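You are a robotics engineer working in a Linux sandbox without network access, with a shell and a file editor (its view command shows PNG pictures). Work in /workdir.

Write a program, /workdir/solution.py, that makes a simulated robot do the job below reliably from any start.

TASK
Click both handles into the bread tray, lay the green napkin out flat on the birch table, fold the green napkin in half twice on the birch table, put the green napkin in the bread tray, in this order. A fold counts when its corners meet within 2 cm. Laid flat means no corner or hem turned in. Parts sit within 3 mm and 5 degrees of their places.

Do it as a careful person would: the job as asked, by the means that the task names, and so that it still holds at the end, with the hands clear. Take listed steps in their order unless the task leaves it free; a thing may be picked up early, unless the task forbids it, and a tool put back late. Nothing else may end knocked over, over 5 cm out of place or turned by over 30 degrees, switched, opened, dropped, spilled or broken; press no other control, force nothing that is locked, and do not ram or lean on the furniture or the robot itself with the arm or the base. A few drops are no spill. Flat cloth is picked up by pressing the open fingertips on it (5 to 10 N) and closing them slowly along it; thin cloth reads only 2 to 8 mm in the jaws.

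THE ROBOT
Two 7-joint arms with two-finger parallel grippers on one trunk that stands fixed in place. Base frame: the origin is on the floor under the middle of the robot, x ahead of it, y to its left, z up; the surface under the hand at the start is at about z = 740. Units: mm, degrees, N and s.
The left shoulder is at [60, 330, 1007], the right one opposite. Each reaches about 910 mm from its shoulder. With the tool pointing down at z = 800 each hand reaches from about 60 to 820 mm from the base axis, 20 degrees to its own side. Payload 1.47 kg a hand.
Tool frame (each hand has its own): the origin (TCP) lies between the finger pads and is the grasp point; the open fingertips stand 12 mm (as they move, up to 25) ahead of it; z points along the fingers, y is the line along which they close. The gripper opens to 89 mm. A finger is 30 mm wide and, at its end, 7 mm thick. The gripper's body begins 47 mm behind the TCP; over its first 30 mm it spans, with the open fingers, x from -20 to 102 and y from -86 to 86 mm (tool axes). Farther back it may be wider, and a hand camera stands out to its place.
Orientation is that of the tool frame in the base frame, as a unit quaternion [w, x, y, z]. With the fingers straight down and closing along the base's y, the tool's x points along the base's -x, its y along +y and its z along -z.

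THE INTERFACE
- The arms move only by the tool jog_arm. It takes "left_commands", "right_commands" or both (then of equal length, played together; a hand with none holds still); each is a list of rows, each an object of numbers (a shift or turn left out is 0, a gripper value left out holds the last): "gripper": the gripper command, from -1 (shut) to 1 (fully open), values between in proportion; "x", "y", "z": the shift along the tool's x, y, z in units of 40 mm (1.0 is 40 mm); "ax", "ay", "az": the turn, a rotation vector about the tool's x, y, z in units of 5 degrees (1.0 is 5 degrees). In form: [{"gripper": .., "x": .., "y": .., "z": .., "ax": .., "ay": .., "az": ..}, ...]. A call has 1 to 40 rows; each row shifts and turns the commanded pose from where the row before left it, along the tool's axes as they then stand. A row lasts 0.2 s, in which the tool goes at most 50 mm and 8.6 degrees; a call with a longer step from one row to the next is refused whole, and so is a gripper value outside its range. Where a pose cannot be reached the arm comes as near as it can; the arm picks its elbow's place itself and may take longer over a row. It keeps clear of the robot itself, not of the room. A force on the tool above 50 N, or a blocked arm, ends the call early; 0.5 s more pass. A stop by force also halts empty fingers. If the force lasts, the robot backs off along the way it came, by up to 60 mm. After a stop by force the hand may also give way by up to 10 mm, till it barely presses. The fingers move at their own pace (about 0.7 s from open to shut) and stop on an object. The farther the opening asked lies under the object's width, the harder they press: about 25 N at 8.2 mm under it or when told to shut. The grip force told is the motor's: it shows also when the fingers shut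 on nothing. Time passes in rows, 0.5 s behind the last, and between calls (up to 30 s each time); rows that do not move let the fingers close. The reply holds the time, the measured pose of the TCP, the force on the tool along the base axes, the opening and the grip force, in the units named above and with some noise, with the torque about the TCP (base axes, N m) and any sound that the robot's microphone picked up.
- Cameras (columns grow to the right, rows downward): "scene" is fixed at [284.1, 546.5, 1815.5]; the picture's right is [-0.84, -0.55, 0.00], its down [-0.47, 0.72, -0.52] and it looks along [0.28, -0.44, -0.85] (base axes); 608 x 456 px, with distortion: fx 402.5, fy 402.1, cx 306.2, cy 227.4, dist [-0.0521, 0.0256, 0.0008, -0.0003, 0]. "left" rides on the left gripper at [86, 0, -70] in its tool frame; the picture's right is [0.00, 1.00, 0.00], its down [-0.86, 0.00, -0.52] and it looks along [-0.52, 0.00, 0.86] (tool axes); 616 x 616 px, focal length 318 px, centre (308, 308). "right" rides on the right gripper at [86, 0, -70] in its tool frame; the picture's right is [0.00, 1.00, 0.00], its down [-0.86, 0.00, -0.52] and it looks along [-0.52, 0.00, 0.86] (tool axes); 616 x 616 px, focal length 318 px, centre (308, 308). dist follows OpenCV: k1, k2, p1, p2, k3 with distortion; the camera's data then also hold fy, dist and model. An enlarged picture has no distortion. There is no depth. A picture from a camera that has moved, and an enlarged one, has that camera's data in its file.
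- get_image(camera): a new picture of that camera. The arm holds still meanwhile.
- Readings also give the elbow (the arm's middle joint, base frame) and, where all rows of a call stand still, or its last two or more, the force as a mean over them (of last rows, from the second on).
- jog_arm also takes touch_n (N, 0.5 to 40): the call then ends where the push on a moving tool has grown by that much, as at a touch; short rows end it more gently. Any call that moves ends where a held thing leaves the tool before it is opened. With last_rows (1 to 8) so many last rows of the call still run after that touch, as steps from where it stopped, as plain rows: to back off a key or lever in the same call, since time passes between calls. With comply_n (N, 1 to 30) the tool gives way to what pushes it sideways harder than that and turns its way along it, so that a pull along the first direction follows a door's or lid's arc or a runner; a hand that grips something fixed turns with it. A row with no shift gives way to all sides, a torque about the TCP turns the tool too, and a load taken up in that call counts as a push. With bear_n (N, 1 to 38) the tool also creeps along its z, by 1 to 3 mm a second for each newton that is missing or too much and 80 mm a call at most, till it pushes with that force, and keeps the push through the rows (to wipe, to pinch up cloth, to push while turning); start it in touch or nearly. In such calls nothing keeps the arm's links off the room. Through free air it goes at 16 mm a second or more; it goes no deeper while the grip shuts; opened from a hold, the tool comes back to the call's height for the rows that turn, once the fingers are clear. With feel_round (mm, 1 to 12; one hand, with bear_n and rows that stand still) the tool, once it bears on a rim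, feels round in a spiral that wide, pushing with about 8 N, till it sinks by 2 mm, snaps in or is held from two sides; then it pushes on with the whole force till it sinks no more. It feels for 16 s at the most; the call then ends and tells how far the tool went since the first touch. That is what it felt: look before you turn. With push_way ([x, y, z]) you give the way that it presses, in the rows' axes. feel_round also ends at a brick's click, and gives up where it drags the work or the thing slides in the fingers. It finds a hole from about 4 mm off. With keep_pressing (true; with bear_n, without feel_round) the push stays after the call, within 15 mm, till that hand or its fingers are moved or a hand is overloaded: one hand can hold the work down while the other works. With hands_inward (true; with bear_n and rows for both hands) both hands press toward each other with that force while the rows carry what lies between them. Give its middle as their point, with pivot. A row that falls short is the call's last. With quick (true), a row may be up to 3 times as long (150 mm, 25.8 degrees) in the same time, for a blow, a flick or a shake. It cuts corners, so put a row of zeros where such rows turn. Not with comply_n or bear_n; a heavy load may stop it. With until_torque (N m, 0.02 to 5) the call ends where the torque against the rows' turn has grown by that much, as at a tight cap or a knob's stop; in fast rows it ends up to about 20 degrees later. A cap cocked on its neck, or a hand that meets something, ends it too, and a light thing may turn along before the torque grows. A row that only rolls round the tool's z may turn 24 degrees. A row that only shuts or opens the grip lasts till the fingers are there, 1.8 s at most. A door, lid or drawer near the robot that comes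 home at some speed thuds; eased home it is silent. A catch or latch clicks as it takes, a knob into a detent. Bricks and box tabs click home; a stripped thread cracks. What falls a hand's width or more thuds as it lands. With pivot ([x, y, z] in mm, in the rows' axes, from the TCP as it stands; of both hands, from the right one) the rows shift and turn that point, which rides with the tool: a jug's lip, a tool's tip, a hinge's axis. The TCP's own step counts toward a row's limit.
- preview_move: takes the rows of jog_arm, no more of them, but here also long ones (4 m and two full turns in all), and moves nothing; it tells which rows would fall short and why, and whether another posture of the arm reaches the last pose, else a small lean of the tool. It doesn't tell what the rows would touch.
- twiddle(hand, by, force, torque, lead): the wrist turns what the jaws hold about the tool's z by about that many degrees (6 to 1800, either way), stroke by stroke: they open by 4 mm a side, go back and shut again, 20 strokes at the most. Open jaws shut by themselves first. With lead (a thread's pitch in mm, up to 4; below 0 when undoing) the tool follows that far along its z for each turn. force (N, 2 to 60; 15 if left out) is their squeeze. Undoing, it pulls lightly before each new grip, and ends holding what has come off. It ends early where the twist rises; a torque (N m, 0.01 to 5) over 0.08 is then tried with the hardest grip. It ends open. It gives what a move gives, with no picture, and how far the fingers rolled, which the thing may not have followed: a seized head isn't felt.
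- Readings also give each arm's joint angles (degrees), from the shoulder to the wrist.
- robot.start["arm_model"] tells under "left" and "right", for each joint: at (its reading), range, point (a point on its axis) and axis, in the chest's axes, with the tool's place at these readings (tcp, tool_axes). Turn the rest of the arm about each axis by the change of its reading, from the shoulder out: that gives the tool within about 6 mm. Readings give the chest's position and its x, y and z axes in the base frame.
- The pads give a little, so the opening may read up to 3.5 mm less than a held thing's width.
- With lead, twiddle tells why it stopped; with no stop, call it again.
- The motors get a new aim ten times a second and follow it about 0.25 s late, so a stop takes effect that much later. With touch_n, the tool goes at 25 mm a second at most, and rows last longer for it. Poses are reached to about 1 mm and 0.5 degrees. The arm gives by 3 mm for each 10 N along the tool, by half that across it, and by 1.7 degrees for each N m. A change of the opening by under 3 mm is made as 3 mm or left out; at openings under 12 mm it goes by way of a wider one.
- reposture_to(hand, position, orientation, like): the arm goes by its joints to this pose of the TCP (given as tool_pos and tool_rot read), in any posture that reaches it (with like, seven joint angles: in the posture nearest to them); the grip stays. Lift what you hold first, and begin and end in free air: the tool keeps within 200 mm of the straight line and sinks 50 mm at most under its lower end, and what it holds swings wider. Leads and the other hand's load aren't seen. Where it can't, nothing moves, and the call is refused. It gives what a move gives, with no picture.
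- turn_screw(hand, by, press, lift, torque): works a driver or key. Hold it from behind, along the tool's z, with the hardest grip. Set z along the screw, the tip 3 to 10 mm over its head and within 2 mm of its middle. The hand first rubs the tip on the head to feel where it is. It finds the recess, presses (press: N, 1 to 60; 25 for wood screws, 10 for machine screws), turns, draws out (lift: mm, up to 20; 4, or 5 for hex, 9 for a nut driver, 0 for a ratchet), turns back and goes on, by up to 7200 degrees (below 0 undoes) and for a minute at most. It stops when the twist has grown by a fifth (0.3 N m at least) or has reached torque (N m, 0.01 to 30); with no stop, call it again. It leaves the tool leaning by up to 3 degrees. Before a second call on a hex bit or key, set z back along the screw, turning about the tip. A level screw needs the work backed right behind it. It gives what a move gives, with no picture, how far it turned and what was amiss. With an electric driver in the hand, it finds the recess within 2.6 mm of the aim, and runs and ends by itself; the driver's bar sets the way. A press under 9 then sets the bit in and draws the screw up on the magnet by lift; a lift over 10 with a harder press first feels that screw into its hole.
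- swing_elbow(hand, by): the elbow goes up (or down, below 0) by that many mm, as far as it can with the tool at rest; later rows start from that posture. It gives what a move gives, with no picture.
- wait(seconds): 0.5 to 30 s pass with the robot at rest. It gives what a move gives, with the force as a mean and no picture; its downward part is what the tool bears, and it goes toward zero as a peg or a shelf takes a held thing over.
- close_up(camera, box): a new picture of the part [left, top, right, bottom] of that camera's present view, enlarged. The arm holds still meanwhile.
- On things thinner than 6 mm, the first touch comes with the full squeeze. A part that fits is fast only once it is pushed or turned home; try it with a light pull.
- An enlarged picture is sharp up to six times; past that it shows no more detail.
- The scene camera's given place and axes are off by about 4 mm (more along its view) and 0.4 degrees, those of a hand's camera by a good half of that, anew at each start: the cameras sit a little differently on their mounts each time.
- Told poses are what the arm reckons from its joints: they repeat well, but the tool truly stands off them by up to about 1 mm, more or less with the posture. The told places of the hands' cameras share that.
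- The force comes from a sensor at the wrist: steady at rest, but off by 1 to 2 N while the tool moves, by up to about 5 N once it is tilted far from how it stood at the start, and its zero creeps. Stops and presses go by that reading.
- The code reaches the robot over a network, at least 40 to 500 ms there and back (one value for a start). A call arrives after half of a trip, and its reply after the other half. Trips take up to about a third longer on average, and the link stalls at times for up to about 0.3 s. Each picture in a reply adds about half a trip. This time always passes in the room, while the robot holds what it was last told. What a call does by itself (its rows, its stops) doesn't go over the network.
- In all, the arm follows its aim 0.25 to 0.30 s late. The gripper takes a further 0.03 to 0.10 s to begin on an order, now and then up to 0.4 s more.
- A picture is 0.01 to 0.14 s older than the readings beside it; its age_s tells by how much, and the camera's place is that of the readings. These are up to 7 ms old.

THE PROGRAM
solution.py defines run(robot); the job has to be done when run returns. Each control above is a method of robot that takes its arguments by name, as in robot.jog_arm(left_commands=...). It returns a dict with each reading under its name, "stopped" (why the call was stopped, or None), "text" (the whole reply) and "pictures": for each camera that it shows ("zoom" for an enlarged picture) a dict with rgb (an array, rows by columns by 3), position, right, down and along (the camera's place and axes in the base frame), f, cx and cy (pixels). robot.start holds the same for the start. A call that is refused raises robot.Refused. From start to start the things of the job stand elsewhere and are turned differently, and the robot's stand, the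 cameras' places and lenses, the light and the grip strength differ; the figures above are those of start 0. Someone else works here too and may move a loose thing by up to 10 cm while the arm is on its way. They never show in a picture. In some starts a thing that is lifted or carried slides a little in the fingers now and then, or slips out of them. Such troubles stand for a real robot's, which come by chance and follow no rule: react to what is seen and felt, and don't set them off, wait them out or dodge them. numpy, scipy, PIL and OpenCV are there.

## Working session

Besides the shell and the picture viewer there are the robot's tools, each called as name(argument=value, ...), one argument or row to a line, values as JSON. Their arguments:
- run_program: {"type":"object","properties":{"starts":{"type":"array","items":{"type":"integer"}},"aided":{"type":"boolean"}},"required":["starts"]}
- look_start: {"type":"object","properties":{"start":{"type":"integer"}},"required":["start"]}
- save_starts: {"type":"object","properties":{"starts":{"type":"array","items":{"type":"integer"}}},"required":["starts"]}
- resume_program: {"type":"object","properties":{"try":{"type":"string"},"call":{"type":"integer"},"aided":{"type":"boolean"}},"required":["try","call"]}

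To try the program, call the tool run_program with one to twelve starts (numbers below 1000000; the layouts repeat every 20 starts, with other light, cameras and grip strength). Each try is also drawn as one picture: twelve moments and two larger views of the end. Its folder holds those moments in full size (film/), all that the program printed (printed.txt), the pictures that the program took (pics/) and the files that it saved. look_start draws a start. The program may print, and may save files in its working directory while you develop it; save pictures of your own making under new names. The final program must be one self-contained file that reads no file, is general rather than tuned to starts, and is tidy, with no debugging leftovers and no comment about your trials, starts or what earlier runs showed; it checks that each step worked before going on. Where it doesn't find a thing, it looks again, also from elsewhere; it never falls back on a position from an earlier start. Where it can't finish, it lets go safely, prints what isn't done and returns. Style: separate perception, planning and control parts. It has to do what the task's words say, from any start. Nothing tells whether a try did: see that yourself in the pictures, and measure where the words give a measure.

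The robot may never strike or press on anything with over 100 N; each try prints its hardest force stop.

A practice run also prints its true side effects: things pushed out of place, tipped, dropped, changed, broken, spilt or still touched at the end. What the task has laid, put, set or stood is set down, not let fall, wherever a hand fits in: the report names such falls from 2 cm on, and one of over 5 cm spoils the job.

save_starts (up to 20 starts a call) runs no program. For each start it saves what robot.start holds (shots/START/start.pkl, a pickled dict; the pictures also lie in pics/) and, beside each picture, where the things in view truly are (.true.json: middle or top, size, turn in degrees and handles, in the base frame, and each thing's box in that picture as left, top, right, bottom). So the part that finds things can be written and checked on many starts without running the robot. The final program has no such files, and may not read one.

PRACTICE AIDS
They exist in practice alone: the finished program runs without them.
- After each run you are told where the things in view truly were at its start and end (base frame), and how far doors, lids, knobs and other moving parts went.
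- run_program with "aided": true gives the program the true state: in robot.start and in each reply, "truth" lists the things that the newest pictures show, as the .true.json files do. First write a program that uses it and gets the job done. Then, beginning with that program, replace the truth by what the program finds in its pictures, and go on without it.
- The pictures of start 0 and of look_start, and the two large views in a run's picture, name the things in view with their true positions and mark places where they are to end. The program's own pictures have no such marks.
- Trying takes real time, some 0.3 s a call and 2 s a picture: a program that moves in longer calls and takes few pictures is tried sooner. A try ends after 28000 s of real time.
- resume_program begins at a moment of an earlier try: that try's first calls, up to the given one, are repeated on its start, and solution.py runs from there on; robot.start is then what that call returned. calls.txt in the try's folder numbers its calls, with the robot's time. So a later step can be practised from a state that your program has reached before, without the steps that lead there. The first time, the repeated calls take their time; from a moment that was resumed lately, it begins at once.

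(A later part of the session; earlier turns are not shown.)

View /workdir/tmp/m.png

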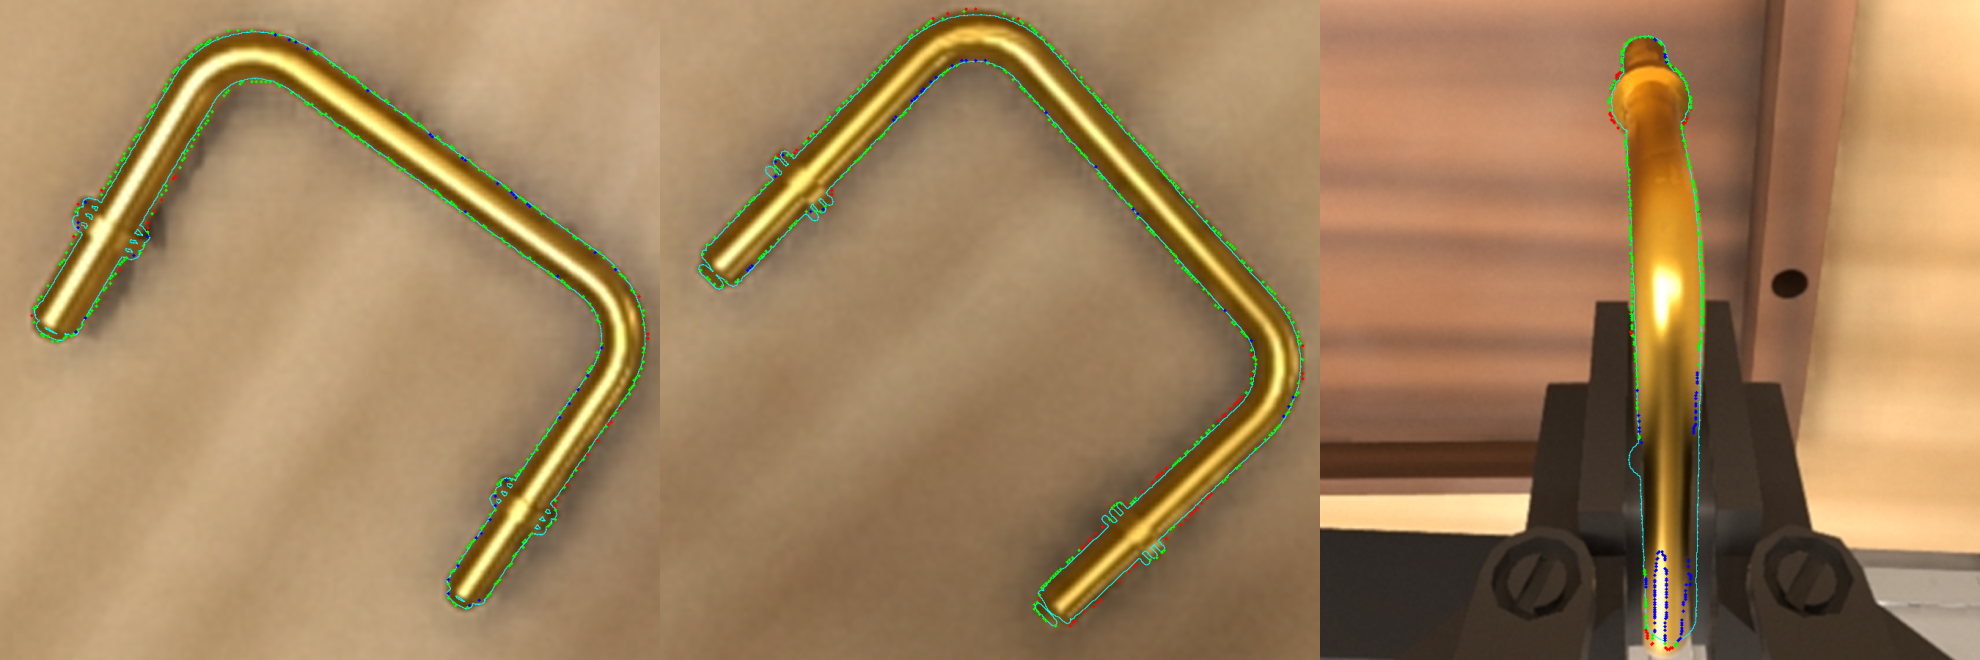

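```bash
cd /workdir; wc -l parts/* dev/*.py; cat parts/00_head.py parts/10_see.py
```

```text
  105 parts/00_head.py
  142 parts/10_see.py
  217 parts/11_see_parts.py
   82 parts/20_plan.py
   95 parts/30_ctl.py
  239 parts/40_handles.py
  179 dev/base.py
  104 dev/common.py
   28 dev/e1.py
   34 dev/e10.py
   27 dev/e11.py
   17 dev/e12.py
   38 dev/e13.py
   36 dev/e2.py
   30 dev/e3.py
   32 dev/e4.py
  109 dev/e5.py
   30 dev/e6.py
   37 dev/e7.py
   22 dev/e8.py
   28 dev/e9.py
   52 dev/h1.py
    7 dev/h2.py
   26 dev/lib.py
   54 dev/mock.py
   14 dev/mont.py
   17 dev/sheet.py
   65 dev/shim.py
   10 dev/t1.py
    9 dev/t2.py
   10 dev/t3.py
   16 dev/t4.py
   15 dev/t5.py
   28 dev/t6.py
   13 dev/t_col.py
 1967 total
"""Fit two handles to a bread tray, then flatten, fold and put away a napkin.

The file has five parts: geometry, perception (pictures to measurements),
planning (measurements to poses), control (poses to motion) and the job.
Lengths are in mm, angles in degrees, all in the robot's base frame.
"""
import math
import re
from dataclasses import dataclass

import cv2
import numpy as np
from scipy import ndimage
from scipy.optimize import least_squares
from scipy.spatial.transform import Rotation

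HANDS = ("left", "right")
SHOULDER = {"left": np.array([60., 330., 1007.]), "right": np.array([60., -330., 1007.])}
CAMERA_IN_TOOL = np.array([86., 0., -70.])
FULL_OPENING = 88.9
FINGERTIP = 24.5        # how far the nearly shut fingertips stand ahead of the TCP
TABLE = 740.

NAPKIN = 350.           # side of the napkin
TRAY_SIZE = (272., 256.)
TRAY_FLOOR, RIM = 748., 772.
SOCKET_OFFSET = 128.5   # from the tray's middle to the holes of an end wall
PEG_SPACING = 80.
COLLAR, PEG_TIP = 41., 61.      # below the axis of a handle's bar
BLOCK_TOP = 766.


class Trouble(Exception):
    """A step that cannot be finished."""


# ---------------------------------------------------------------- geometry
# A pose is [x, y, z, yaw, lean_x, lean_y]. The yaw is not wrapped, so that it
# tells where the wrist is in its range; at 180 the hand camera is on the far
# side. The lean is the fingers' tilt from straight down, as a vector.

def unit(v):
    v = np.asarray(v, float)
    return v / max(np.linalg.norm(v), 1e-9)


def heading(v):
    return math.degrees(math.atan2(v[1], v[0]))


def direction(degrees):
    return np.array([math.cos(math.radians(degrees)), math.sin(math.radians(degrees))])


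def left_of(v):
    return np.array([-v[1], v[0]])


def nearest_turn(angle, target, period=360.):
    return angle + period * round((target - angle) / period)


def angle_between(a, b):
    return math.degrees(math.acos(np.clip(unit(a) @ unit(b), -1., 1.)))


def distance(a, b):
    return float(np.linalg.norm(np.asarray(a, float) - b))


def pose(xy, z, yaw, lean=(0., 0.)):
    return np.array([xy[0], xy[1], z, yaw, lean[0], lean[1]], float)


def lean_matrix(lean):
    return Rotation.from_rotvec([lean[1], -lean[0], 0.], degrees=True).as_matrix()


def tool_axes(p):
    turn = Rotation.from_euler("z", p[3], degrees=True).as_matrix()
    return lean_matrix(p[4:6]) @ turn @ np.diag([-1., 1., -1.])


def pose_of(place, axes, near_yaw):
    """The pose with these tool axes, its yaw as near as can be to a given one."""
    lean = unit(axes[:2, 2]) * angle_between(axes[:, 2], [0, 0, -1])
    yaw = heading(-(lean_matrix(lean).T @ axes)[:, 0])
    return pose(place, place[2], nearest_turn(yaw, near_yaw), lean)


def fit_line(points):
    """Middle, direction (first point to last) and largest miss of a line fit."""
    middle = points.mean(0)
    along = np.linalg.svd(points - middle, full_matrices=False)[2][0]
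    if along @ (points[-1] - points[0]) < 0:
        along = -along
    return middle, along, float(np.abs((points - middle) @ left_of(along)).max())


def crossing(p, u, q, v):
    """Where the line through p along u meets the line through q along v."""
    across = u @ left_of(v)
    return p + u * ((q - p) @ left_of(v)) / across if abs(across) > 1e-3 else (p + q) / 2


# -------------------------------------------------------------- perception

class Picture:
    """A hand camera's picture with its geometry and colour measures."""

    def __init__(self, data):
        self.rgb = np.asarray(data["rgb"])
        self.position = np.array(data["position"], float)
        self.axes = np.array([data["right"], data["down"], data["along"]], float)
        self.focal = data["f"]
        self.centre = np.array([data["cx"], data["cy"]]) - .5
        soft = cv2.GaussianBlur(self.rgb.astype(np.float32), (0, 0), 1.) + 4.
        self.brightness = soft.mean(2)
        self.green = np.log(soft[..., 1] / soft[..., 0])
        self.yellow = np.log(soft[..., 1] / soft[..., 2])
        self.wood = (self.yellow > .22) & (self.green < -.07) & (self.green > -.4)
        lit = self.wood & (self.brightness > 90)
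        self.wood_green = float(np.median(self.green[lit])) if lit.sum() > 2000 else -.21

    def pixels(self, points):
        local = (np.asarray(points, float) - self.position) @ self.axes.T
        return self.centre + self.focal * local[..., :2] / np.maximum(local[..., 2:], 1e-3)

    def rays(self, pixels):
        flat = (np.asarray(pixels, float) - self.centre) / self.focal
        return np.concatenate([flat, np.ones_like(flat[..., :1])], -1) @ self.axes

    def on_level(self, pixels, z):
        rays = self.rays(pixels)
        scale = (z - self.position[2]) / np.minimum(rays[..., 2:], -1e-3)
        return self.position[:2] + scale * rays[..., :2]

    def sample(self, image, xy, z):
        """The image's values at the places xy on the level z (0 outside it)."""
        xy = np.asarray(xy, float)
        uv = self.pixels(np.concatenate([xy, np.full_like(xy[..., :1], z)], -1))
        return ndimage.map_coordinates(image.astype(np.float32), [uv[..., 1], uv[..., 0]], order=1)


def cloth_mask(picture):
    """Pixels of the largest green patch, or None."""
    excess = picture.green - picture.wood_green
    sure = (excess > .29) & (picture.yellow > .1) & (picture.brightness > 25)
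    sure = ndimage.binary_opening(sure, iterations=2)
    if sure.sum() < 150:
        return None
    likely = (excess > .14) & (excess + picture.yellow > .31) & (picture.brightness > 18)
    likely &= ndimage.distance_transform_edt(~sure) < picture.focal / 18
    likely = ndimage.binary_opening(ndimage.binary_closing(np.pad(likely, 3, "edge"), iterations=2))[3:-3, 3:-3]
    labels, count = ndimage.label(likely)
    if not count:
        return None
    sizes = ndimage.sum(sure, labels, range(1, count + 1))
    return ndimage.binary_fill_holes(labels == 1 + np.argmax(sizes))


@dataclass
class Corner:
    """A point of the cloth's outline that juts out."""
    index: int              # place along the outline
    tip: np.ndarray
    ahead: np.ndarray       # directions of the two edges that leave the tip
    back: np.ndarray
    run_ahead: float        # how far these edges stay straight
    run_back: float
    angle: float
    blunt: float            # how far the outline stays short of the tip
    crease: float           # strength of the folds seen near the tip
    clean: float            # 0 to 1: how like a bare, single corner it looks

    @property
    def inward(self):
        return unit(self.ahead + self.back)


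class Cloth:
    """The napkin's outline on the table, one point a millimetre, anticlockwise."""

    def __init__(self, picture, mask, level=TABLE + 1):
        self.picture, self.mask, self.level = picture, mask, level
        contours, _ = cv2.findContours(mask.astype(np.uint8), cv2.RETR_EXTERNAL, cv2.CHAIN_APPROX_NONE)
        pixels = max(contours, key=len)[:, 0].astype(float)
        points = picture.on_level(ndimage.gaussian_filter1d(pixels, 1.2, axis=0, mode="wrap"), level)
        if cv2.contourArea(points.astype(np.float32), oriented=True) < 0:
            points = points[::-1]
        closed = np.vstack([points, points[:1]])
        run = np.r_[0, np.cumsum(np.linalg.norm(np.diff(closed, axis=0), axis=1))]
        steps = np.arange(0, run[-1], 1.)
        self.outline = np.column_stack([np.interp(steps, run, closed[:, k]) for k in (0, 1)])
        moments = cv2.moments(self.outline.astype(np.float32))
        self.area = moments["m00"]
        self.middle = np.array([moments["m10"], moments["m01"]]) / max(self.area, 1.)
        self.creases = self._crease_image()
        self.corners = self._find_corners()

    def span(self, first, last):
        step = 1 if last >= first else -1
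        return self.outline[np.arange(first, last + step, step) % len(self.outline)]

    def depth(self, xy):
        """How far the place lies inside the outline (below 0: outside)."""
        return cv2.pointPolygonTest(self.outline.astype(np.float32), (float(xy[0]), float(xy[1])), True)

    def _crease_image(self):
        """Change of log brightness per mm inside the cloth."""
        pixel = distance(self.picture.position, np.r_[self.middle, self.level]) / self.picture.focal
        inner = ndimage.binary_erosion(self.mask, iterations=int(3 + 3.5 / pixel))
        slope = ndimage.gaussian_gradient_magnitude(np.log(self.picture.brightness), .8 / pixel)
        return slope / pixel * inner

    def _straight_run(self, index, step):
        for length in range(30, int(NAPKIN) + 20, 10):
            if fit_line(self.span(index + 4 * step, index + length * step))[2] > 2.5 + length / 80:
                return length - 10.
        return NAPKIN

    def _find_corners(self):
        ahead = np.roll(self.outline, -14, 0) - self.outline
        back = np.roll(self.outline, 14, 0) - self.outline
        inner = np.degrees(np.arctan2(ahead[:, 0] * back[:, 1] - ahead[:, 1] * back[:, 0],
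                                      (ahead * back).sum(1))) % 360
        inner = ndimage.gaussian_filter1d(inner, 1., mode="wrap")
        peaks = (inner == ndimage.minimum_filter1d(inner, 25, mode="wrap")) & (inner < 150)
        return [self._describe(int(i)) for i in np.flatnonzero(peaks)]

    def _describe(self, index):
        p, ahead, miss_ahead = fit_line(self.span(index + 4, index + 26))
        q, back, miss_back = fit_line(self.span(index - 4, index - 26))
        tip = crossing(p, ahead, q, back)
        blunt = float(np.linalg.norm(self.span(index - 8, index + 8) - tip, axis=1).min())
        if blunt > 4:
            tip = self.outline[index]
        angle = angle_between(ahead, back)
        a, b = np.meshgrid(np.arange(0., 46.), np.arange(0., 46.))
        patch = (tip + a[..., None] * ahead + b[..., None] * back)[np.hypot(a, b) < 45]
        crease = float(np.percentile(self.picture.sample(self.creases, patch, self.level), 98))
        flaws = np.array([(angle - 90) / 16, max(blunt - 1.3, 0) / 1.5,
                          max(max(miss_ahead, miss_back) - .8, 0) / 1.5, min(max(crease - .02, 0) / .04, 1.4)])
        return Corner(index, tip, ahead, back, self._straight_run(index, 1), self._straight_run(index, -1),
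                      angle, blunt, crease, float(1 / (1 + flaws @ flaws)))
```

```bash
cd /workdir; cat parts/11_see_parts.py parts/20_plan.py
```

```text
def handle_spheres():
    """The handle as spheres (along the bar, across it, toward the pegs, radius)."""
    bend, spheres = 12., []
    for side in (-1, 1):
        leg = side * PEG_SPACING / 2
        spheres += [(side * b, 0, 0, 4) for b in np.arange(0, abs(leg) - bend, 1.5)]
        spheres += [(leg - side * bend * (1 - math.sin(a)), 0, bend * (1 - math.cos(a)), 4)
                    for a in np.linspace(0, math.pi / 2, 14)]
        spheres += [(leg, 0, p, 4) for p in np.arange(bend + 1.5, PEG_TIP - 3, 1.5)]
        for a in np.linspace(0, 2 * math.pi, 24, endpoint=False):
            spheres += [(leg + radius * math.cos(a), radius * math.sin(a), p, 1.3)
                        for radius, p in ((4.9, COLLAR - 1.3), (2.7, PEG_TIP - 1.3))]
    return np.array(spheres, float)


WHOLE_HANDLE = handle_spheres()
SEATED_HANDLE = WHOLE_HANDLE[WHOLE_HANDLE[:, 2] + WHOLE_HANDLE[:, 3] < COLLAR + .1]


@dataclass
class Handle:
    """A handle's pose: the middle of its bar and its axes (along the bar, across, to the pegs)."""
    bar: np.ndarray
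    axes: np.ndarray
    shape: np.ndarray       # the spheres that can be seen
    miss: float = 0.        # how badly the pose fits the pictures, in mm

    def points(self, local):
        return self.bar + np.asarray(local, float) @ self.axes.T

    def corners(self):
        return self.points([(b, 0, p) for b in (-48, 48) for p in (-6, PEG_TIP + 2)])

    @property
    def tilt(self):
        return angle_between(self.axes[:, 2], [0, 0, -1])


def seated_handle(xy, level, yaw):
    """A handle that stands on its collars on a level."""
    return Handle(np.r_[xy[:2], level + COLLAR], tool_axes(pose(xy, level, yaw)), SEATED_HANDLE)


def brass_patches(picture):
    """Masks of the brass things, the largest first."""
    soft = cv2.GaussianBlur(picture.rgb.astype(np.float32), (0, 0), .7) + 7.
    gold = np.log(np.sqrt(soft[..., 0] * soft[..., 1]) / soft[..., 2])
    gold -= np.median(gold[picture.wood]) if picture.wood.sum() > 2000 else .45
    brass = ndimage.binary_closing(gold > .27, np.ones((3, 3)))
    labels, count = ndimage.label(ndimage.binary_dilation(brass, iterations=3))     # bridges the glints
    seeds = ndimage.sum(gold > .6, labels, range(1, count + 1))
    return [ndimage.binary_fill_holes(brass & (labels == k + 1)) for k in np.argsort(-seeds) if seeds[k] > 40]


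class BrassView:
    """The rays that graze the brass in one picture, away from the dark fingers."""

    def __init__(self, picture, patches):
        self.picture = picture
        self.mask = np.any(patches, 0) if patches else np.zeros(picture.rgb.shape[:2], bool)
        self.gaps = cv2.distanceTransform((~self.mask).astype(np.uint8), cv2.DIST_L2, 3)
        darkest = ndimage.minimum_filter(picture.brightness, 5)
        lit = darkest > .2 * np.percentile(picture.brightness, 80)
        pixels = np.vstack([np.argwhere(np.diff(self.mask, axis=0) & lit[1:])[:, ::-1] + [0, .5],
                            np.argwhere(np.diff(self.mask, axis=1) & lit[:, 1:])[:, ::-1] + [.5, 0]])
        rays = picture.rays(np.random.default_rng(0).permutation(pixels)[:400])
        self.rays = rays / np.linalg.norm(rays, axis=1, keepdims=True)

    def clearance(self, handle):
        """How far each ray passes from the handle's surface."""
        centres = handle.points(handle.shape[:, :3]) - self.picture.position
        aside = np.sqrt(np.maximum((centres ** 2).sum(1) - (self.rays @ centres.T) ** 2, 0))
        return (aside - handle.shape[:, 3]).min(1)

    def share_seen(self, handle):
        """The share of the handle that falls on brass."""
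        points = handle.points(handle.shape[handle.shape[:, 3] == 4, :3])
        gaps = ndimage.map_coordinates(self.gaps, self.picture.pixels(points)[:, ::-1].T, order=0, cval=1e3)
        return float(np.mean(gaps * distance(handle.bar, self.picture.position) / self.picture.focal < 3.))


def view_near(picture, guess, reach=14.):
    """The view of those patches of brass that lie mostly within reach of a guess."""
    views = [BrassView(picture, [patch]) for patch in brass_patches(picture)]
    return BrassView(picture, [v.mask for v in views if len(v.rays) and np.median(v.clearance(guess)) < reach])


def fit_handle(views, guess, shift=(20., 20., 20.), turn=(20., 20., 20.), rounds=30, scales=(6., 1.5, .5)):
    """The pose near the guess that fits the views; shift and turn say how sure the guess is."""
    spread = np.r_[shift, turn, .3]     # the last is how much too thin the brass looks

    def moved(x):
        turned = guess.axes @ Rotation.from_rotvec(x[3:6], degrees=True).as_matrix()
        return Handle(guess.bar + guess.axes @ x[:3], turned, guess.shape)

    def misses(x):
        return np.concatenate([view.clearance(moved(x)) for view in views]) + x[6]

    def residuals(x, scale):
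        miss = misses(x)
        return np.r_[np.sign(miss) * np.sqrt(np.log1p((miss / scale) ** 2)), 2 * x / spread]

    x = np.zeros(7)
    if sum(len(view.rays) for view in views) < 40:
        return Handle(guess.bar, guess.axes, guess.shape, math.inf)
    for scale in scales:
        x = least_squares(residuals, x, args=(scale,), x_scale=np.minimum(spread, 1.), max_nfev=rounds, xtol=1e-4).x
    handle = moved(x)
    unseen = 1 - np.mean([view.share_seen(handle) for view in views])
    miss = np.clip(misses(x), -5., 5.)
    handle.miss = float(np.mean(np.maximum(miss, -miss / 3)) + 5 * unseen)
    return handle


def seated_in(picture, patch, level):
    """The handle that the patch shows, if it stands on its collars on this level."""
    middle, along, _ = fit_line(picture.on_level(np.argwhere(patch)[:, ::-1], level + COLLAR - 8))
    guess = seated_handle(middle, level, heading(along))
    handle = fit_handle([BrassView(picture, [patch])], guess, (20, 20, 1.5), (1, 1, 20))
    return handle if handle.miss < .8 else None


def held_handle(picture, tcp, axes):
    """The handle whose bar is in the fingers; it may have slid along them."""
    guesses = [Handle(tcp + slid * axes[:, 2], axes, WHOLE_HANDLE) for slid in (0., 8., 16.)]
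    view = view_near(picture, guesses[1])
    return min((fit_handle([view], guess, (12, 3, 8), (10, 8, .6), scales=(2., .5)) for guess in guesses),
               key=lambda handle: handle.miss)


def loose_handle(views):
    """The pose of a handle that lies or stands in any way, from views of it alone."""
    spots = [(view.picture.position, unit(view.rays.mean(0))) for view in views]
    planes = [np.eye(3) - np.outer(ray, ray) for _, ray in spots]
    middle = np.linalg.solve(sum(planes), sum(plane @ eye for plane, (eye, _) in zip(planes, spots)))
    guesses = [tool_axes(pose(middle, 0, yaw, lean * direction(yaw + 90)))
               for lean, yaws in ((90, range(0, 360, 30)), (0, range(0, 180, 30))) for yaw in yaws]
    fits = [fit_handle(views, Handle(middle - 20 * axes[:, 2], axes, WHOLE_HANDLE), (30, 30, 30), (60, 60, 60), 12)
            for axes in guesses]
    return fit_handle(views, min(fits, key=lambda handle: handle.miss))


@dataclass
class Tray:
    """The tray's middle, and the direction from its right end wall to its left one."""
    middle: np.ndarray
    along: np.ndarray

    def socket(self, end):
        """The middle between the two holes of the right (-1) or left (1) end wall."""
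        return self.middle + end * SOCKET_OFFSET * self.along


def find_tray(picture, near, reach=220.):
    """The dark rectangle of the tray's size within reach of a place, or None."""
    light = np.log(picture.brightness)
    half = np.array(TRAY_SIZE) / 2

    def search(middle, angles, reach, step):
        best = (-1., None)
        offsets = np.arange(-reach - half[0] - 20, reach + half[0] + 20, step)
        u, v = np.meshgrid(offsets, offsets, indexing="ij")
        for angle in angles:
            along = direction(angle)
            xy = middle + u[..., None] * along + v[..., None] * left_of(along)
            top = picture.sample(light, xy, RIM)
            sides = []
            for k in (0, 1):
                for side in (1, -1):
                    rim, near_out, far_out = (np.roll(top, -side * round((half[k] + out) / step), k)
                                              for out in (-4, 4, 18))
                    rise = np.clip(near_out - rim, 0, .45) - np.clip(far_out - near_out, 0, .3) * (far_out > 0)
                    sides.append(ndimage.uniform_filter1d(rise * (rim > 0), int(2 * half[1 - k] / step), axis=1 - k))
            score = np.mean(sides, 0) * (np.maximum(abs(u), abs(v)) <= reach)
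            peak = np.unravel_index(np.argmax(score), score.shape)
            if score[peak] > best[0]:
                best = (score[peak], Tray(xy[peak], along))
        return best

    _, rough = search(np.asarray(near, float), np.arange(50., 131., 2.), reach, 3.)
    score, tray = search(rough.middle, heading(rough.along) + np.arange(-2., 2.1, .5), 8., 1.)
    return tray if score > .11 else None


def find_hole(picture, near, reach):
    """The pixel of the dark hole in the rim within reach of a place, or None."""
    step = .25
    offsets = np.arange(-reach - 8, reach + 8, step)
    xy = near + np.dstack(np.meshgrid(offsets, offsets, indexing="ij"))
    light = np.log(picture.sample(picture.brightness, xy, RIM) + 1.)
    radius = np.hypot(*np.meshgrid(*[np.arange(-7, 7.1, step)] * 2))
    disc, ring = radius < 3.8, (radius > 5.4) & (radius < 7.)
    score = cv2.filter2D(light, -1, (ring / ring.sum() - disc / disc.sum()).astype(np.float32))
    score[np.linalg.norm(xy - near, axis=2) > reach] = 0
    peak = np.unravel_index(np.argmax(score), score.shape)
    away = np.linalg.norm(xy - xy[peak], axis=2)
    inside, around = np.median(light[away < 3]), np.percentile(light[(away > 5.4) & (away < 7)], 30)
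    if around - inside < .35:
        return None
    weight = np.clip((np.exp(around) - np.exp(light)) / (np.exp(around) - np.exp(inside)) * 3 - 1, 0, 1) * (away < 6)
    return picture.pixels(np.r_[(xy * weight[..., None]).sum((0, 1)) / weight.sum(), RIM])


def find_socket(picture, middle, across, reach=24.):
    """The middle (x, y, z) and direction of the pair of holes near a place, or None.

    The holes' known spacing gives their distance from the camera."""
    pixels = [find_hole(picture, middle + side * PEG_SPACING / 2 * across, reach) for side in (-1, 1)]
    if any(p is None for p in pixels):
        return None
    holes = np.c_[picture.on_level(pixels, RIM), [RIM, RIM]]
    scale = PEG_SPACING / distance(*holes)
    if abs(scale - 1) > .06:
        return None
    return picture.position + scale * (holes.mean(0) - picture.position), unit((holes[1] - holes[0])[:2])


# ---------------------------------------------------------------- planning

REACH = 628.            # farthest that the wrist may be from the shoulder


def wrist_distance(hand, p):
    along = tool_axes(p)[:, 2]
    offset = p[:3] - 247. * along - SHOULDER[hand]
    height = offset @ along
    return math.hypot(height, np.linalg.norm(offset - height * along) - 76.)


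def outward(hand, xy):
    return unit(np.asarray(xy[:2], float) - SHOULDER[hand][:2])


def easy_yaw(hand, xy):
    """The yaw in the middle of the wrist's range."""
    return 180. + heading(outward(hand, xy))


def leaned_to_reach(hand, p):
    """The pose with its fingers tilted outward just enough for the arm to get there."""
    p = p.copy()
    for _ in range(60):
        if wrist_distance(hand, p) <= REACH:
            break
        p[4:6] += outward(hand, p)
    return p


def path_through(poses, step=48., turn=8.):
    """Row by row from the first pose through the others."""
    rows = []
    for a, b in zip(poses[:-1], poses[1:]):
        swing = Rotation.from_matrix(tool_axes(a).T @ tool_axes(b)).magnitude()
        count = max(1, math.ceil(distance(a[:3], b[:3]) / step),
                    math.ceil(max(distance(a[3:], b[3:]), math.degrees(swing)) / turn))
        rows += [a + (b - a) * (i + 1) / count for i in range(count)]
    return rows


def viewing_pose(hand, xy, away, yaw=None, tilt=0.):
    """A pose from which the hand camera sees xy above its fingers, as steeply as it can."""
    yaw = easy_yaw(hand, xy) if yaw is None else yaw
    side = -direction(yaw)
    while True:
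        p = pose(xy, TABLE, yaw, side * (15. + tilt))
        ray = lean_matrix(side * tilt) @ [0., 0., -1.]
        p[:3] -= away * ray + tool_axes(p) @ CAMERA_IN_TOOL
        if wrist_distance(hand, p) < REACH - 8 or tilt > 45:
            return p
        tilt += 3.


def bar_grip(handle, near_yaw, depth=2.):
    """The pose that grips the middle of a handle's bar from its back."""
    options = [pose_of(handle.bar + depth * handle.axes[:, 2], handle.axes * [side, side, 1], near_yaw)
               for side in (1, -1)]
    return min(options, key=lambda p: abs(p[3] - near_yaw))


def backed_off(p, by):
    """The pose drawn back along its fingers."""
    return np.r_[p[:3] - by * tool_axes(p)[:, 2], p[3:]]


def seating_pose(tcp, axes, handle, middle, across, near_yaw):
    """The tool's pose at which the held handle stands on its collars over a pair of holes."""
    goal = seated_handle(middle, middle[2], heading(across))
    if goal.axes[:, 0] @ handle.axes[:, 0] < 0:
        goal.axes = goal.axes * [-1, -1, 1]
    turn = goal.axes @ handle.axes.T
    return pose_of(goal.bar + turn @ (tcp - handle.bar), turn @ axes, near_yaw)


def lying_grips(handle):
    """Places on a lying handle for the fingertips, each with the line along which they close."""
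    legs = [(handle.points([side * PEG_SPACING / 2, 0, 24]), handle.axes[:2, 0]) for side in (1, -1)]
    return [(handle.bar, handle.axes[:2, 2])] + legs
```

```bash
cd /workdir; cat parts/30_ctl.py parts/40_handles.py
```

```text
# ----------------------------------------------------------------- control

def grip_value(opening):
    return float(np.clip(2 * opening / FULL_OPENING - 1, -1, 1))


class Arms:
    """Moves the hands to poses in the base frame and takes their pictures."""

    def __init__(self, robot):
        self.robot = robot
        self.reading = robot.start
        self.clicks = 0

    def call(self, name, **arguments):
        reply = getattr(self.robot, name)(**arguments)
        if "time" in reply:
            self.reading = reply
        self.clicks += len(re.findall(r"heard:.*(?:snap|click)", reply["text"]))
        return reply

    def axes(self, hand):
        w, x, y, z = self.reading[hand + "_tool_rot"]
        return Rotation.from_quat([x, y, z, w]).as_matrix()

    def pose(self, hand):
        wrist = self.reading[hand + "_joint angles"][6] * (1 if hand == "left" else -1)
        return pose_of(self.place(hand), self.axes(hand), easy_yaw(hand, self.place(hand)) + wrist)

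    def place(self, hand):
        return np.array(self.reading[hand + "_tool_pos"], float)

    def gap(self, hand):
        return self.reading[hand + "_finger_gap"]

    def force(self, hand):
        return np.array(self.reading.get(hand + "_mean force", self.reading[hand + "_ft_force"]))

    def _rows(self, hand, path, opening):
        rows, last = [], self.pose(hand)
        for p in path:
            axes = tool_axes(last)
            shift = axes.T @ (p[:3] - last[:3]) / 40
            turn = Rotation.from_matrix(axes.T @ tool_axes(p)).as_rotvec(degrees=True) / 5
            rows.append(dict(zip(("x", "y", "z", "ax", "ay", "az"), map(float, np.r_[shift, turn]))))
            last = p
        if opening is not None:
            rows[0]["gripper"] = grip_value(opening)
        return rows

    def jog(self, rows, **options):
        """Play the hands' rows; returns why they were stopped, or None."""
        for first in range(0, max(map(len, rows.values())), 40):
            commands = {hand + "_commands": r[first:first + 40] for hand, r in rows.items()}
            stopped = self.call("jog_arm", **commands, **options)["stopped"]
            if stopped:
                return stopped
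        return None

    def move(self, goals, step=48., turn=8., opening=None, rest=0, **options):
        """Take each hand through its list of poses, in step, and stay there for some rows."""
        routes = {hand: [self.pose(hand)] + list(np.atleast_2d(g)) for hand, g in goals.items()}
        legs = max(map(len, routes.values())) - 1
        paths = {hand: [] for hand in routes}
        for k in range(legs):
            ends = {hand: (r[min(k, len(r) - 1)], r[min(k + 1, len(r) - 1)]) for hand, r in routes.items()}
            count = max(len(path_through(e, step, turn)) for e in ends.values())
            for hand, (a, b) in ends.items():
                paths[hand] += [a + (b - a) * (i + 1) / count for i in range(count)]
        paths = {hand: path + path[-1:] * rest for hand, path in paths.items()}
        openings = opening if isinstance(opening, dict) else dict.fromkeys(goals, opening)
        return self.jog({hand: self._rows(hand, path, openings.get(hand)) for hand, path in paths.items()}, **options)

    def shifted(self, hand, x=0., y=0., z=0.):
        return self.pose(hand) + [x, y, z, 0, 0, 0]

    def grip(self, hands, openings, **options):
        rows = [{"gripper": grip_value(opening)} for opening in openings]
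        return self.jog(dict.fromkeys(hands, rows), **options)

    def wait(self, seconds):
        self.call("wait", seconds=seconds)

    def picture(self, hand):
        return Picture(self.call("get_image", camera=hand)["pictures"][hand])

    def close_up(self, hand, pixels, margin=12):
        """An enlarged picture of the square around these pixels."""
        low, high = np.min(pixels, 0), np.max(pixels, 0)
        size = int(np.clip((high - low).max() + 2 * margin, 100, 616))
        left, top = np.clip((low + high - size) / 2, 0, 616 - size).astype(int).tolist()
        reply = self.call("close_up", camera=hand, box=[left, top, left + size, top + size])
        return Picture(reply["pictures"]["zoom"])


# ----------------------------------------------------------------- the job

PARK = {"right": pose([380, -330], 1020, 190), "left": pose([380, 380], 1020, 170)}
TRAY_VIEWS = [(480., -410.), (430., -520.), (430., -280.), (520., -680.), (560., -120.), (680., -410.)]


class HandleJob:
    """Takes each handle from the block, or from where it fell, and clicks it into the tray."""

    hand = "right"

    def __init__(self, arms):
        self.arms = arms
        self.tray = None
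        self.open_ends = [-1, 1]

    def run(self):
        for _ in range(10):
            if self.fetch() and self.insert(self.open_ends[0]):
                self.open_ends.pop(0)
            if not self.open_ends:
                return
        raise Trouble("the handles are not both clicked into the tray")

    def overview(self, xy, opening=None):
        self.arms.move({self.hand: viewing_pose(self.hand, xy, 460., 180.)}, opening=opening)
        picture = self.arms.picture(self.hand)
        self.tray = find_tray(picture, xy) or self.tray
        return picture

    def holds(self, hand):
        return 3. < self.arms.gap(hand) < 14.

    def is_fitted(self, picture, patch):
        middle = picture.on_level(np.argwhere(patch)[:, ::-1], RIM + 30).mean(0)
        ends = [end for end in (-1, 1) if end not in self.open_ends]
        return any(distance(middle, self.tray.socket(end)) < 30 for end in ends)

    def fetch(self):
        """Get a handle into the fingers, pegs down."""
        for xy in TRAY_VIEWS:
            picture = self.overview(xy, FULL_OPENING)
            patches = [p for p in brass_patches(picture) if self.tray and not self.is_fitted(picture, p)]
            standing = [seated_in(picture, patch, BLOCK_TOP) for patch in patches]
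            for patch, handle in zip(patches, standing):
                if handle is None and patch.sum() > 250:
                    return self.fetch_loose(picture.on_level(np.argwhere(patch)[:, ::-1], TABLE + 15).mean(0))
            if any(standing):
                return self.fetch_standing(min(filter(None, standing), key=lambda handle: handle.bar[1]))
        raise Trouble("the tray or a handle is nowhere to be seen")

    def fetch_standing(self, handle):
        arms, hand = self.arms, self.hand
        grip = bar_grip(handle, easy_yaw(hand, handle.bar) - 60)
        aside = np.r_[35 * left_of(direction(grip[3])), 75, 0, 0, 0]
        arms.move({hand: grip + aside}, opening=60)
        picture = arms.picture(hand)
        handle = fit_handle([view_near(picture, handle)], handle, (20, 20, 3), (2, 2, 10))
        print("standing", handle.bar, handle.miss)
        return handle.miss < .8 and self.draw_out(bar_grip(seated_handle(handle.bar, BLOCK_TOP, heading(handle.axes[:, 0])), grip[3]))

    def draw_out(self, grip):
        """Grip an upright handle and lift it till its pegs are clear."""
        arms, hand = self.arms, self.hand
        arms.move({hand: backed_off(grip, 40)}, opening=30)
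        if arms.move({hand: grip}, step=10, rest=1, touch_n=8):
            arms.move({hand: backed_off(grip, 70)})
            return False
        arms.grip([hand], [0, 0])
        arms.move({hand: backed_off(grip, 28)}, step=10)
        clear = pose(grip, max(arms.pose(hand)[2], RIM + PEG_TIP + 20), grip[3])
        arms.move({hand: clear}, step=20)
        return self.holds(hand)

    def insert(self, end):
        """Carry the held handle to an end wall, put its pegs in and press it home."""
        arms, hand = self.arms, self.hand
        nudges = [(0, 0), (0, 0), (1.2, 0), (-1.2, 0), (0, 1.2), (0, -1.2), (2.4, 0), (-2.4, 0)]
        for nudge in nudges:
            seat = self.aim_at_socket(end)
            if not self.holds(hand):
                return False
            if seat is None:
                continue
            seat[:2] += nudge
            arms.move({hand: seat + [0, 0, 26, 0, 0, 0]}, step=20, rest=2)
            arms.move({hand: seat + [0, 0, 26, 0, 0, 0]}, rest=1)
            arms.move({hand: seat + [0, 0, 3, 0, 0, 0]}, step=3, touch_n=4)
            print("seat", seat, arms.pose(hand) - seat)
            if not self.holds(hand) or arms.pose(hand)[2] < seat[2] + 11:
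                return self.press_home(seat)
            arms.move({hand: seat + [0, 0, 36, 0, 0, 0]}, step=15)
        raise Trouble("a handle does not go into the tray's holes")

    def aim_at_socket(self, end):
        """Look at the held handle and the holes together; gives the pose that seats it."""
        arms, hand = self.arms, self.hand
        across = -left_of(self.tray.along)
        beside = self.tray.socket(end) - 35 * end * self.tray.along - 12 * across
        height = max(RIM + PEG_TIP + 24, min(arms.pose(hand)[2], 890))
        look = pose(beside, height, nearest_turn(heading(across), 180, 180))
        arms.move({hand: [pose(arms.pose(hand), height, arms.pose(hand)[3]), look]}, step=36, rest=2)
        if not self.holds(hand):
            return None
        tcp, axes = arms.place(hand), arms.axes(hand)
        wide = arms.picture(hand)
        holes = [[*(self.tray.socket(end) + side * 70 * across), RIM] for side in (1, -1)]
        picture = arms.close_up(hand, wide.pixels([*Handle(tcp, axes, WHOLE_HANDLE).corners(), *holes]), 25)
        handle, socket = held_handle(picture, tcp, axes), find_socket(picture, self.tray.socket(end), across)
        print("held", axes.T @ (handle.bar - tcp), handle.tilt, handle.miss, "socket", socket)
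        if socket is None:
            self.overview(self.tray.middle + [90, 0])
            return None
        middle, across = socket
        self.tray = Tray(middle[:2] - end * SOCKET_OFFSET * left_of(across), left_of(across))
        if handle.miss > 1.:
            return None
        self.bar_in_tool = axes.T @ (handle.bar - tcp)
        return seating_pose(tcp, axes, handle, middle, across, look[3])

    def press_home(self, seat):
        """Let go, and push on the bar with the shut fingertips till the pegs snap in."""
        arms, hand = self.arms, self.hand
        bar = seat[:3] + tool_axes(seat) @ self.bar_in_tool
        clicks = arms.clicks
        arms.grip([hand], [24])
        for along in (0, 18, -18):
            top = pose(bar[:2] + along * direction(seat[3]), RIM + COLLAR + 4 + FINGERTIP, seat[3])
            arms.move({hand: pose(arms.pose(hand), top[2] + 16, seat[3])}, step=20)
            arms.move({hand: top + [0, 0, 14, 0, 0, 0]}, opening=0, rest=2)
            arms.move({hand: top - [0, 0, 3, 0, 0, 0]}, step=4, touch_n=4)
            if abs(arms.pose(hand)[2] - top[2]) > 12:
                break
            for force in (18, 33):
                if arms.clicks == clicks:
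                    arms.jog({hand: [{}] * 9}, bear_n=force)
            if arms.clicks > clicks:
                break
        arms.move({hand: arms.shifted(hand, z=50)}, step=20)
        return arms.clicks > clicks

    def survey_loose(self, hand, xy):
        """The pose of the handle that lies near a place, seen from two sides."""
        views = []
        for side in (-1, 1):
            self.arms.move({hand: viewing_pose(hand, xy + side * 50 * left_of(outward(hand, xy)), 250.)},
                           opening=FULL_OPENING)
            picture = self.arms.picture(hand)
            places = [(distance(picture.on_level(np.argwhere(patch)[:, ::-1], TABLE + 15).mean(0), xy), k, patch)
                      for k, patch in enumerate(brass_patches(picture)) if patch.sum() > 300]
            if not places or min(places)[0] > 70:
                return None
            views.append(BrassView(picture, [min(places)[2]]))
        handle = loose_handle(views)
        print("loose", handle.bar, handle.axes[:, 2], handle.miss)
        return handle if handle.miss < 2.5 else None

    def fetch_loose(self, xy):
        """Pick up a fallen handle; the left hand turns it upright for the right one."""
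        arms = self.arms
        handle = self.survey_loose(self.hand, xy)
        if handle is None:
            return False
        if handle.tilt < 35:
            return self.draw_out(bar_grip(handle, easy_yaw(self.hand, xy)))
        spot = np.array([440., max(self.tray.middle[1] + 270., -110.)])
        if distance(xy, spot) > 70 and not self.shift_lying(handle, spot):
            return False
        arms.move({self.hand: PARK[self.hand]})
        try:
            handle = self.survey_loose("left", spot)
            return handle is not None and self.hand_over(handle, spot)
        finally:
            arms.move({"left": arms.shifted("left", y=60, z=30)}, opening=40)
            arms.move({"left": PARK["left"]})

    def nip(self, hand, point, yaw):
        """Take a lying rod between the fingertips."""
        arms = self.arms
        arms.move({hand: [pose(point, 900, yaw), pose(point, point[2] + 75, yaw)]}, opening=24)
        arms.move({hand: pose(point, point[2] + 10, yaw)}, step=4, touch_n=4)
        if arms.pose(hand)[2] < point[2] + FINGERTIP + 2:
            arms.grip([hand], [0, 0])
        arms.move({hand: pose(point, 860, yaw)}, step=15)
        return self.holds(hand)

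    def shift_lying(self, handle, spot):
        """Lay a lying handle down where both hands reach it, its pegs to the left."""
        arms, hand = self.arms, self.hand
        turn = nearest_turn(90 - heading(handle.axes[:, 2]), 0)
        middle = (easy_yaw(hand, handle.bar) + easy_yaw(hand, spot) - turn) / 2
        for extra in (0, 180):
            for point, line in lying_grips(handle):
                yaw = nearest_turn(heading(line) + 90, middle, 180)
                yaw = nearest_turn(yaw + extra, easy_yaw(hand, point))
                if self.nip(hand, point, yaw):
                    end_yaw = np.clip(yaw + turn, easy_yaw(hand, spot) - 150, easy_yaw(hand, spot) + 150)
                    arms.move({hand: [pose(spot, 860, end_yaw), pose(spot, 800, end_yaw)]}, step=30)
                    arms.move({hand: pose(spot, 760, end_yaw)}, step=4, touch_n=3)
                    arms.grip([hand], [26])
                    arms.move({hand: arms.shifted(hand, z=90)})
                    return True
        return False

    def hand_over(self, handle, spot):
        """The left hand lifts the handle by a leg and holds it upright for the right hand."""
        arms = self.arms
        yaw = nearest_turn(heading(handle.axes[:, 2]) + 180, easy_yaw("left", spot))
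        point, _ = max(lying_grips(handle)[1:], key=lambda grip: (handle.bar - grip[0])[:2] @ left_of(direction(yaw)))
        if not self.nip("left", point, yaw):
            return False
        place, axes = arms.place("left"), arms.axes("left")
        local = Handle(axes.T @ (handle.bar - point + [0, 0, -20]), axes.T @ handle.axes, WHOLE_HANDLE)
        arms.move({"left": [pose(spot, 930, 270), pose(spot, 940, 270, (0, -90))]}, step=30, turn=6)
        place, axes = arms.place("left"), arms.axes("left")
        guess = Handle(place + axes @ local.bar, axes @ local.axes, WHOLE_HANDLE)
        above = pose(guess.bar[:2] + [0, -45], guess.bar[2] + 85, 180)
        arms.move({self.hand: [pose([380, -250], above[2], 180), above]}, opening=60)
        if not self.holds("left"):
            return False
        handle = fit_handle([view_near(arms.picture(self.hand), guess, 20.)], guess, (10, 10, 10), (15, 15, 15))
        print("offered", guess.bar, handle.bar, handle.tilt, handle.miss)
        grip = bar_grip(handle, 180., -4.)
        arms.move({self.hand: backed_off(grip, 45)}, opening=26)
        arms.move({self.hand: grip}, step=8, rest=1, touch_n=5)
        arms.grip([self.hand], [0, 0])
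        if not self.holds(self.hand):
            arms.move({self.hand: backed_off(grip, 60)}, opening=26)
            arms.move({self.hand: PARK[self.hand]})
            arms.move({"left": [pose(spot, 930, 270), pose(spot, 800, 270)]}, step=30, turn=6)
            arms.move({"left": pose(spot, 760, 270)}, step=4, touch_n=3)
            arms.grip(["left"], [26])
            arms.move({"left": arms.shifted("left", z=80)})
            return False
        arms.grip(["left"], [26])
        arms.move({"left": backed_off(arms.pose("left"), 50)}, step=20)
        return True
```

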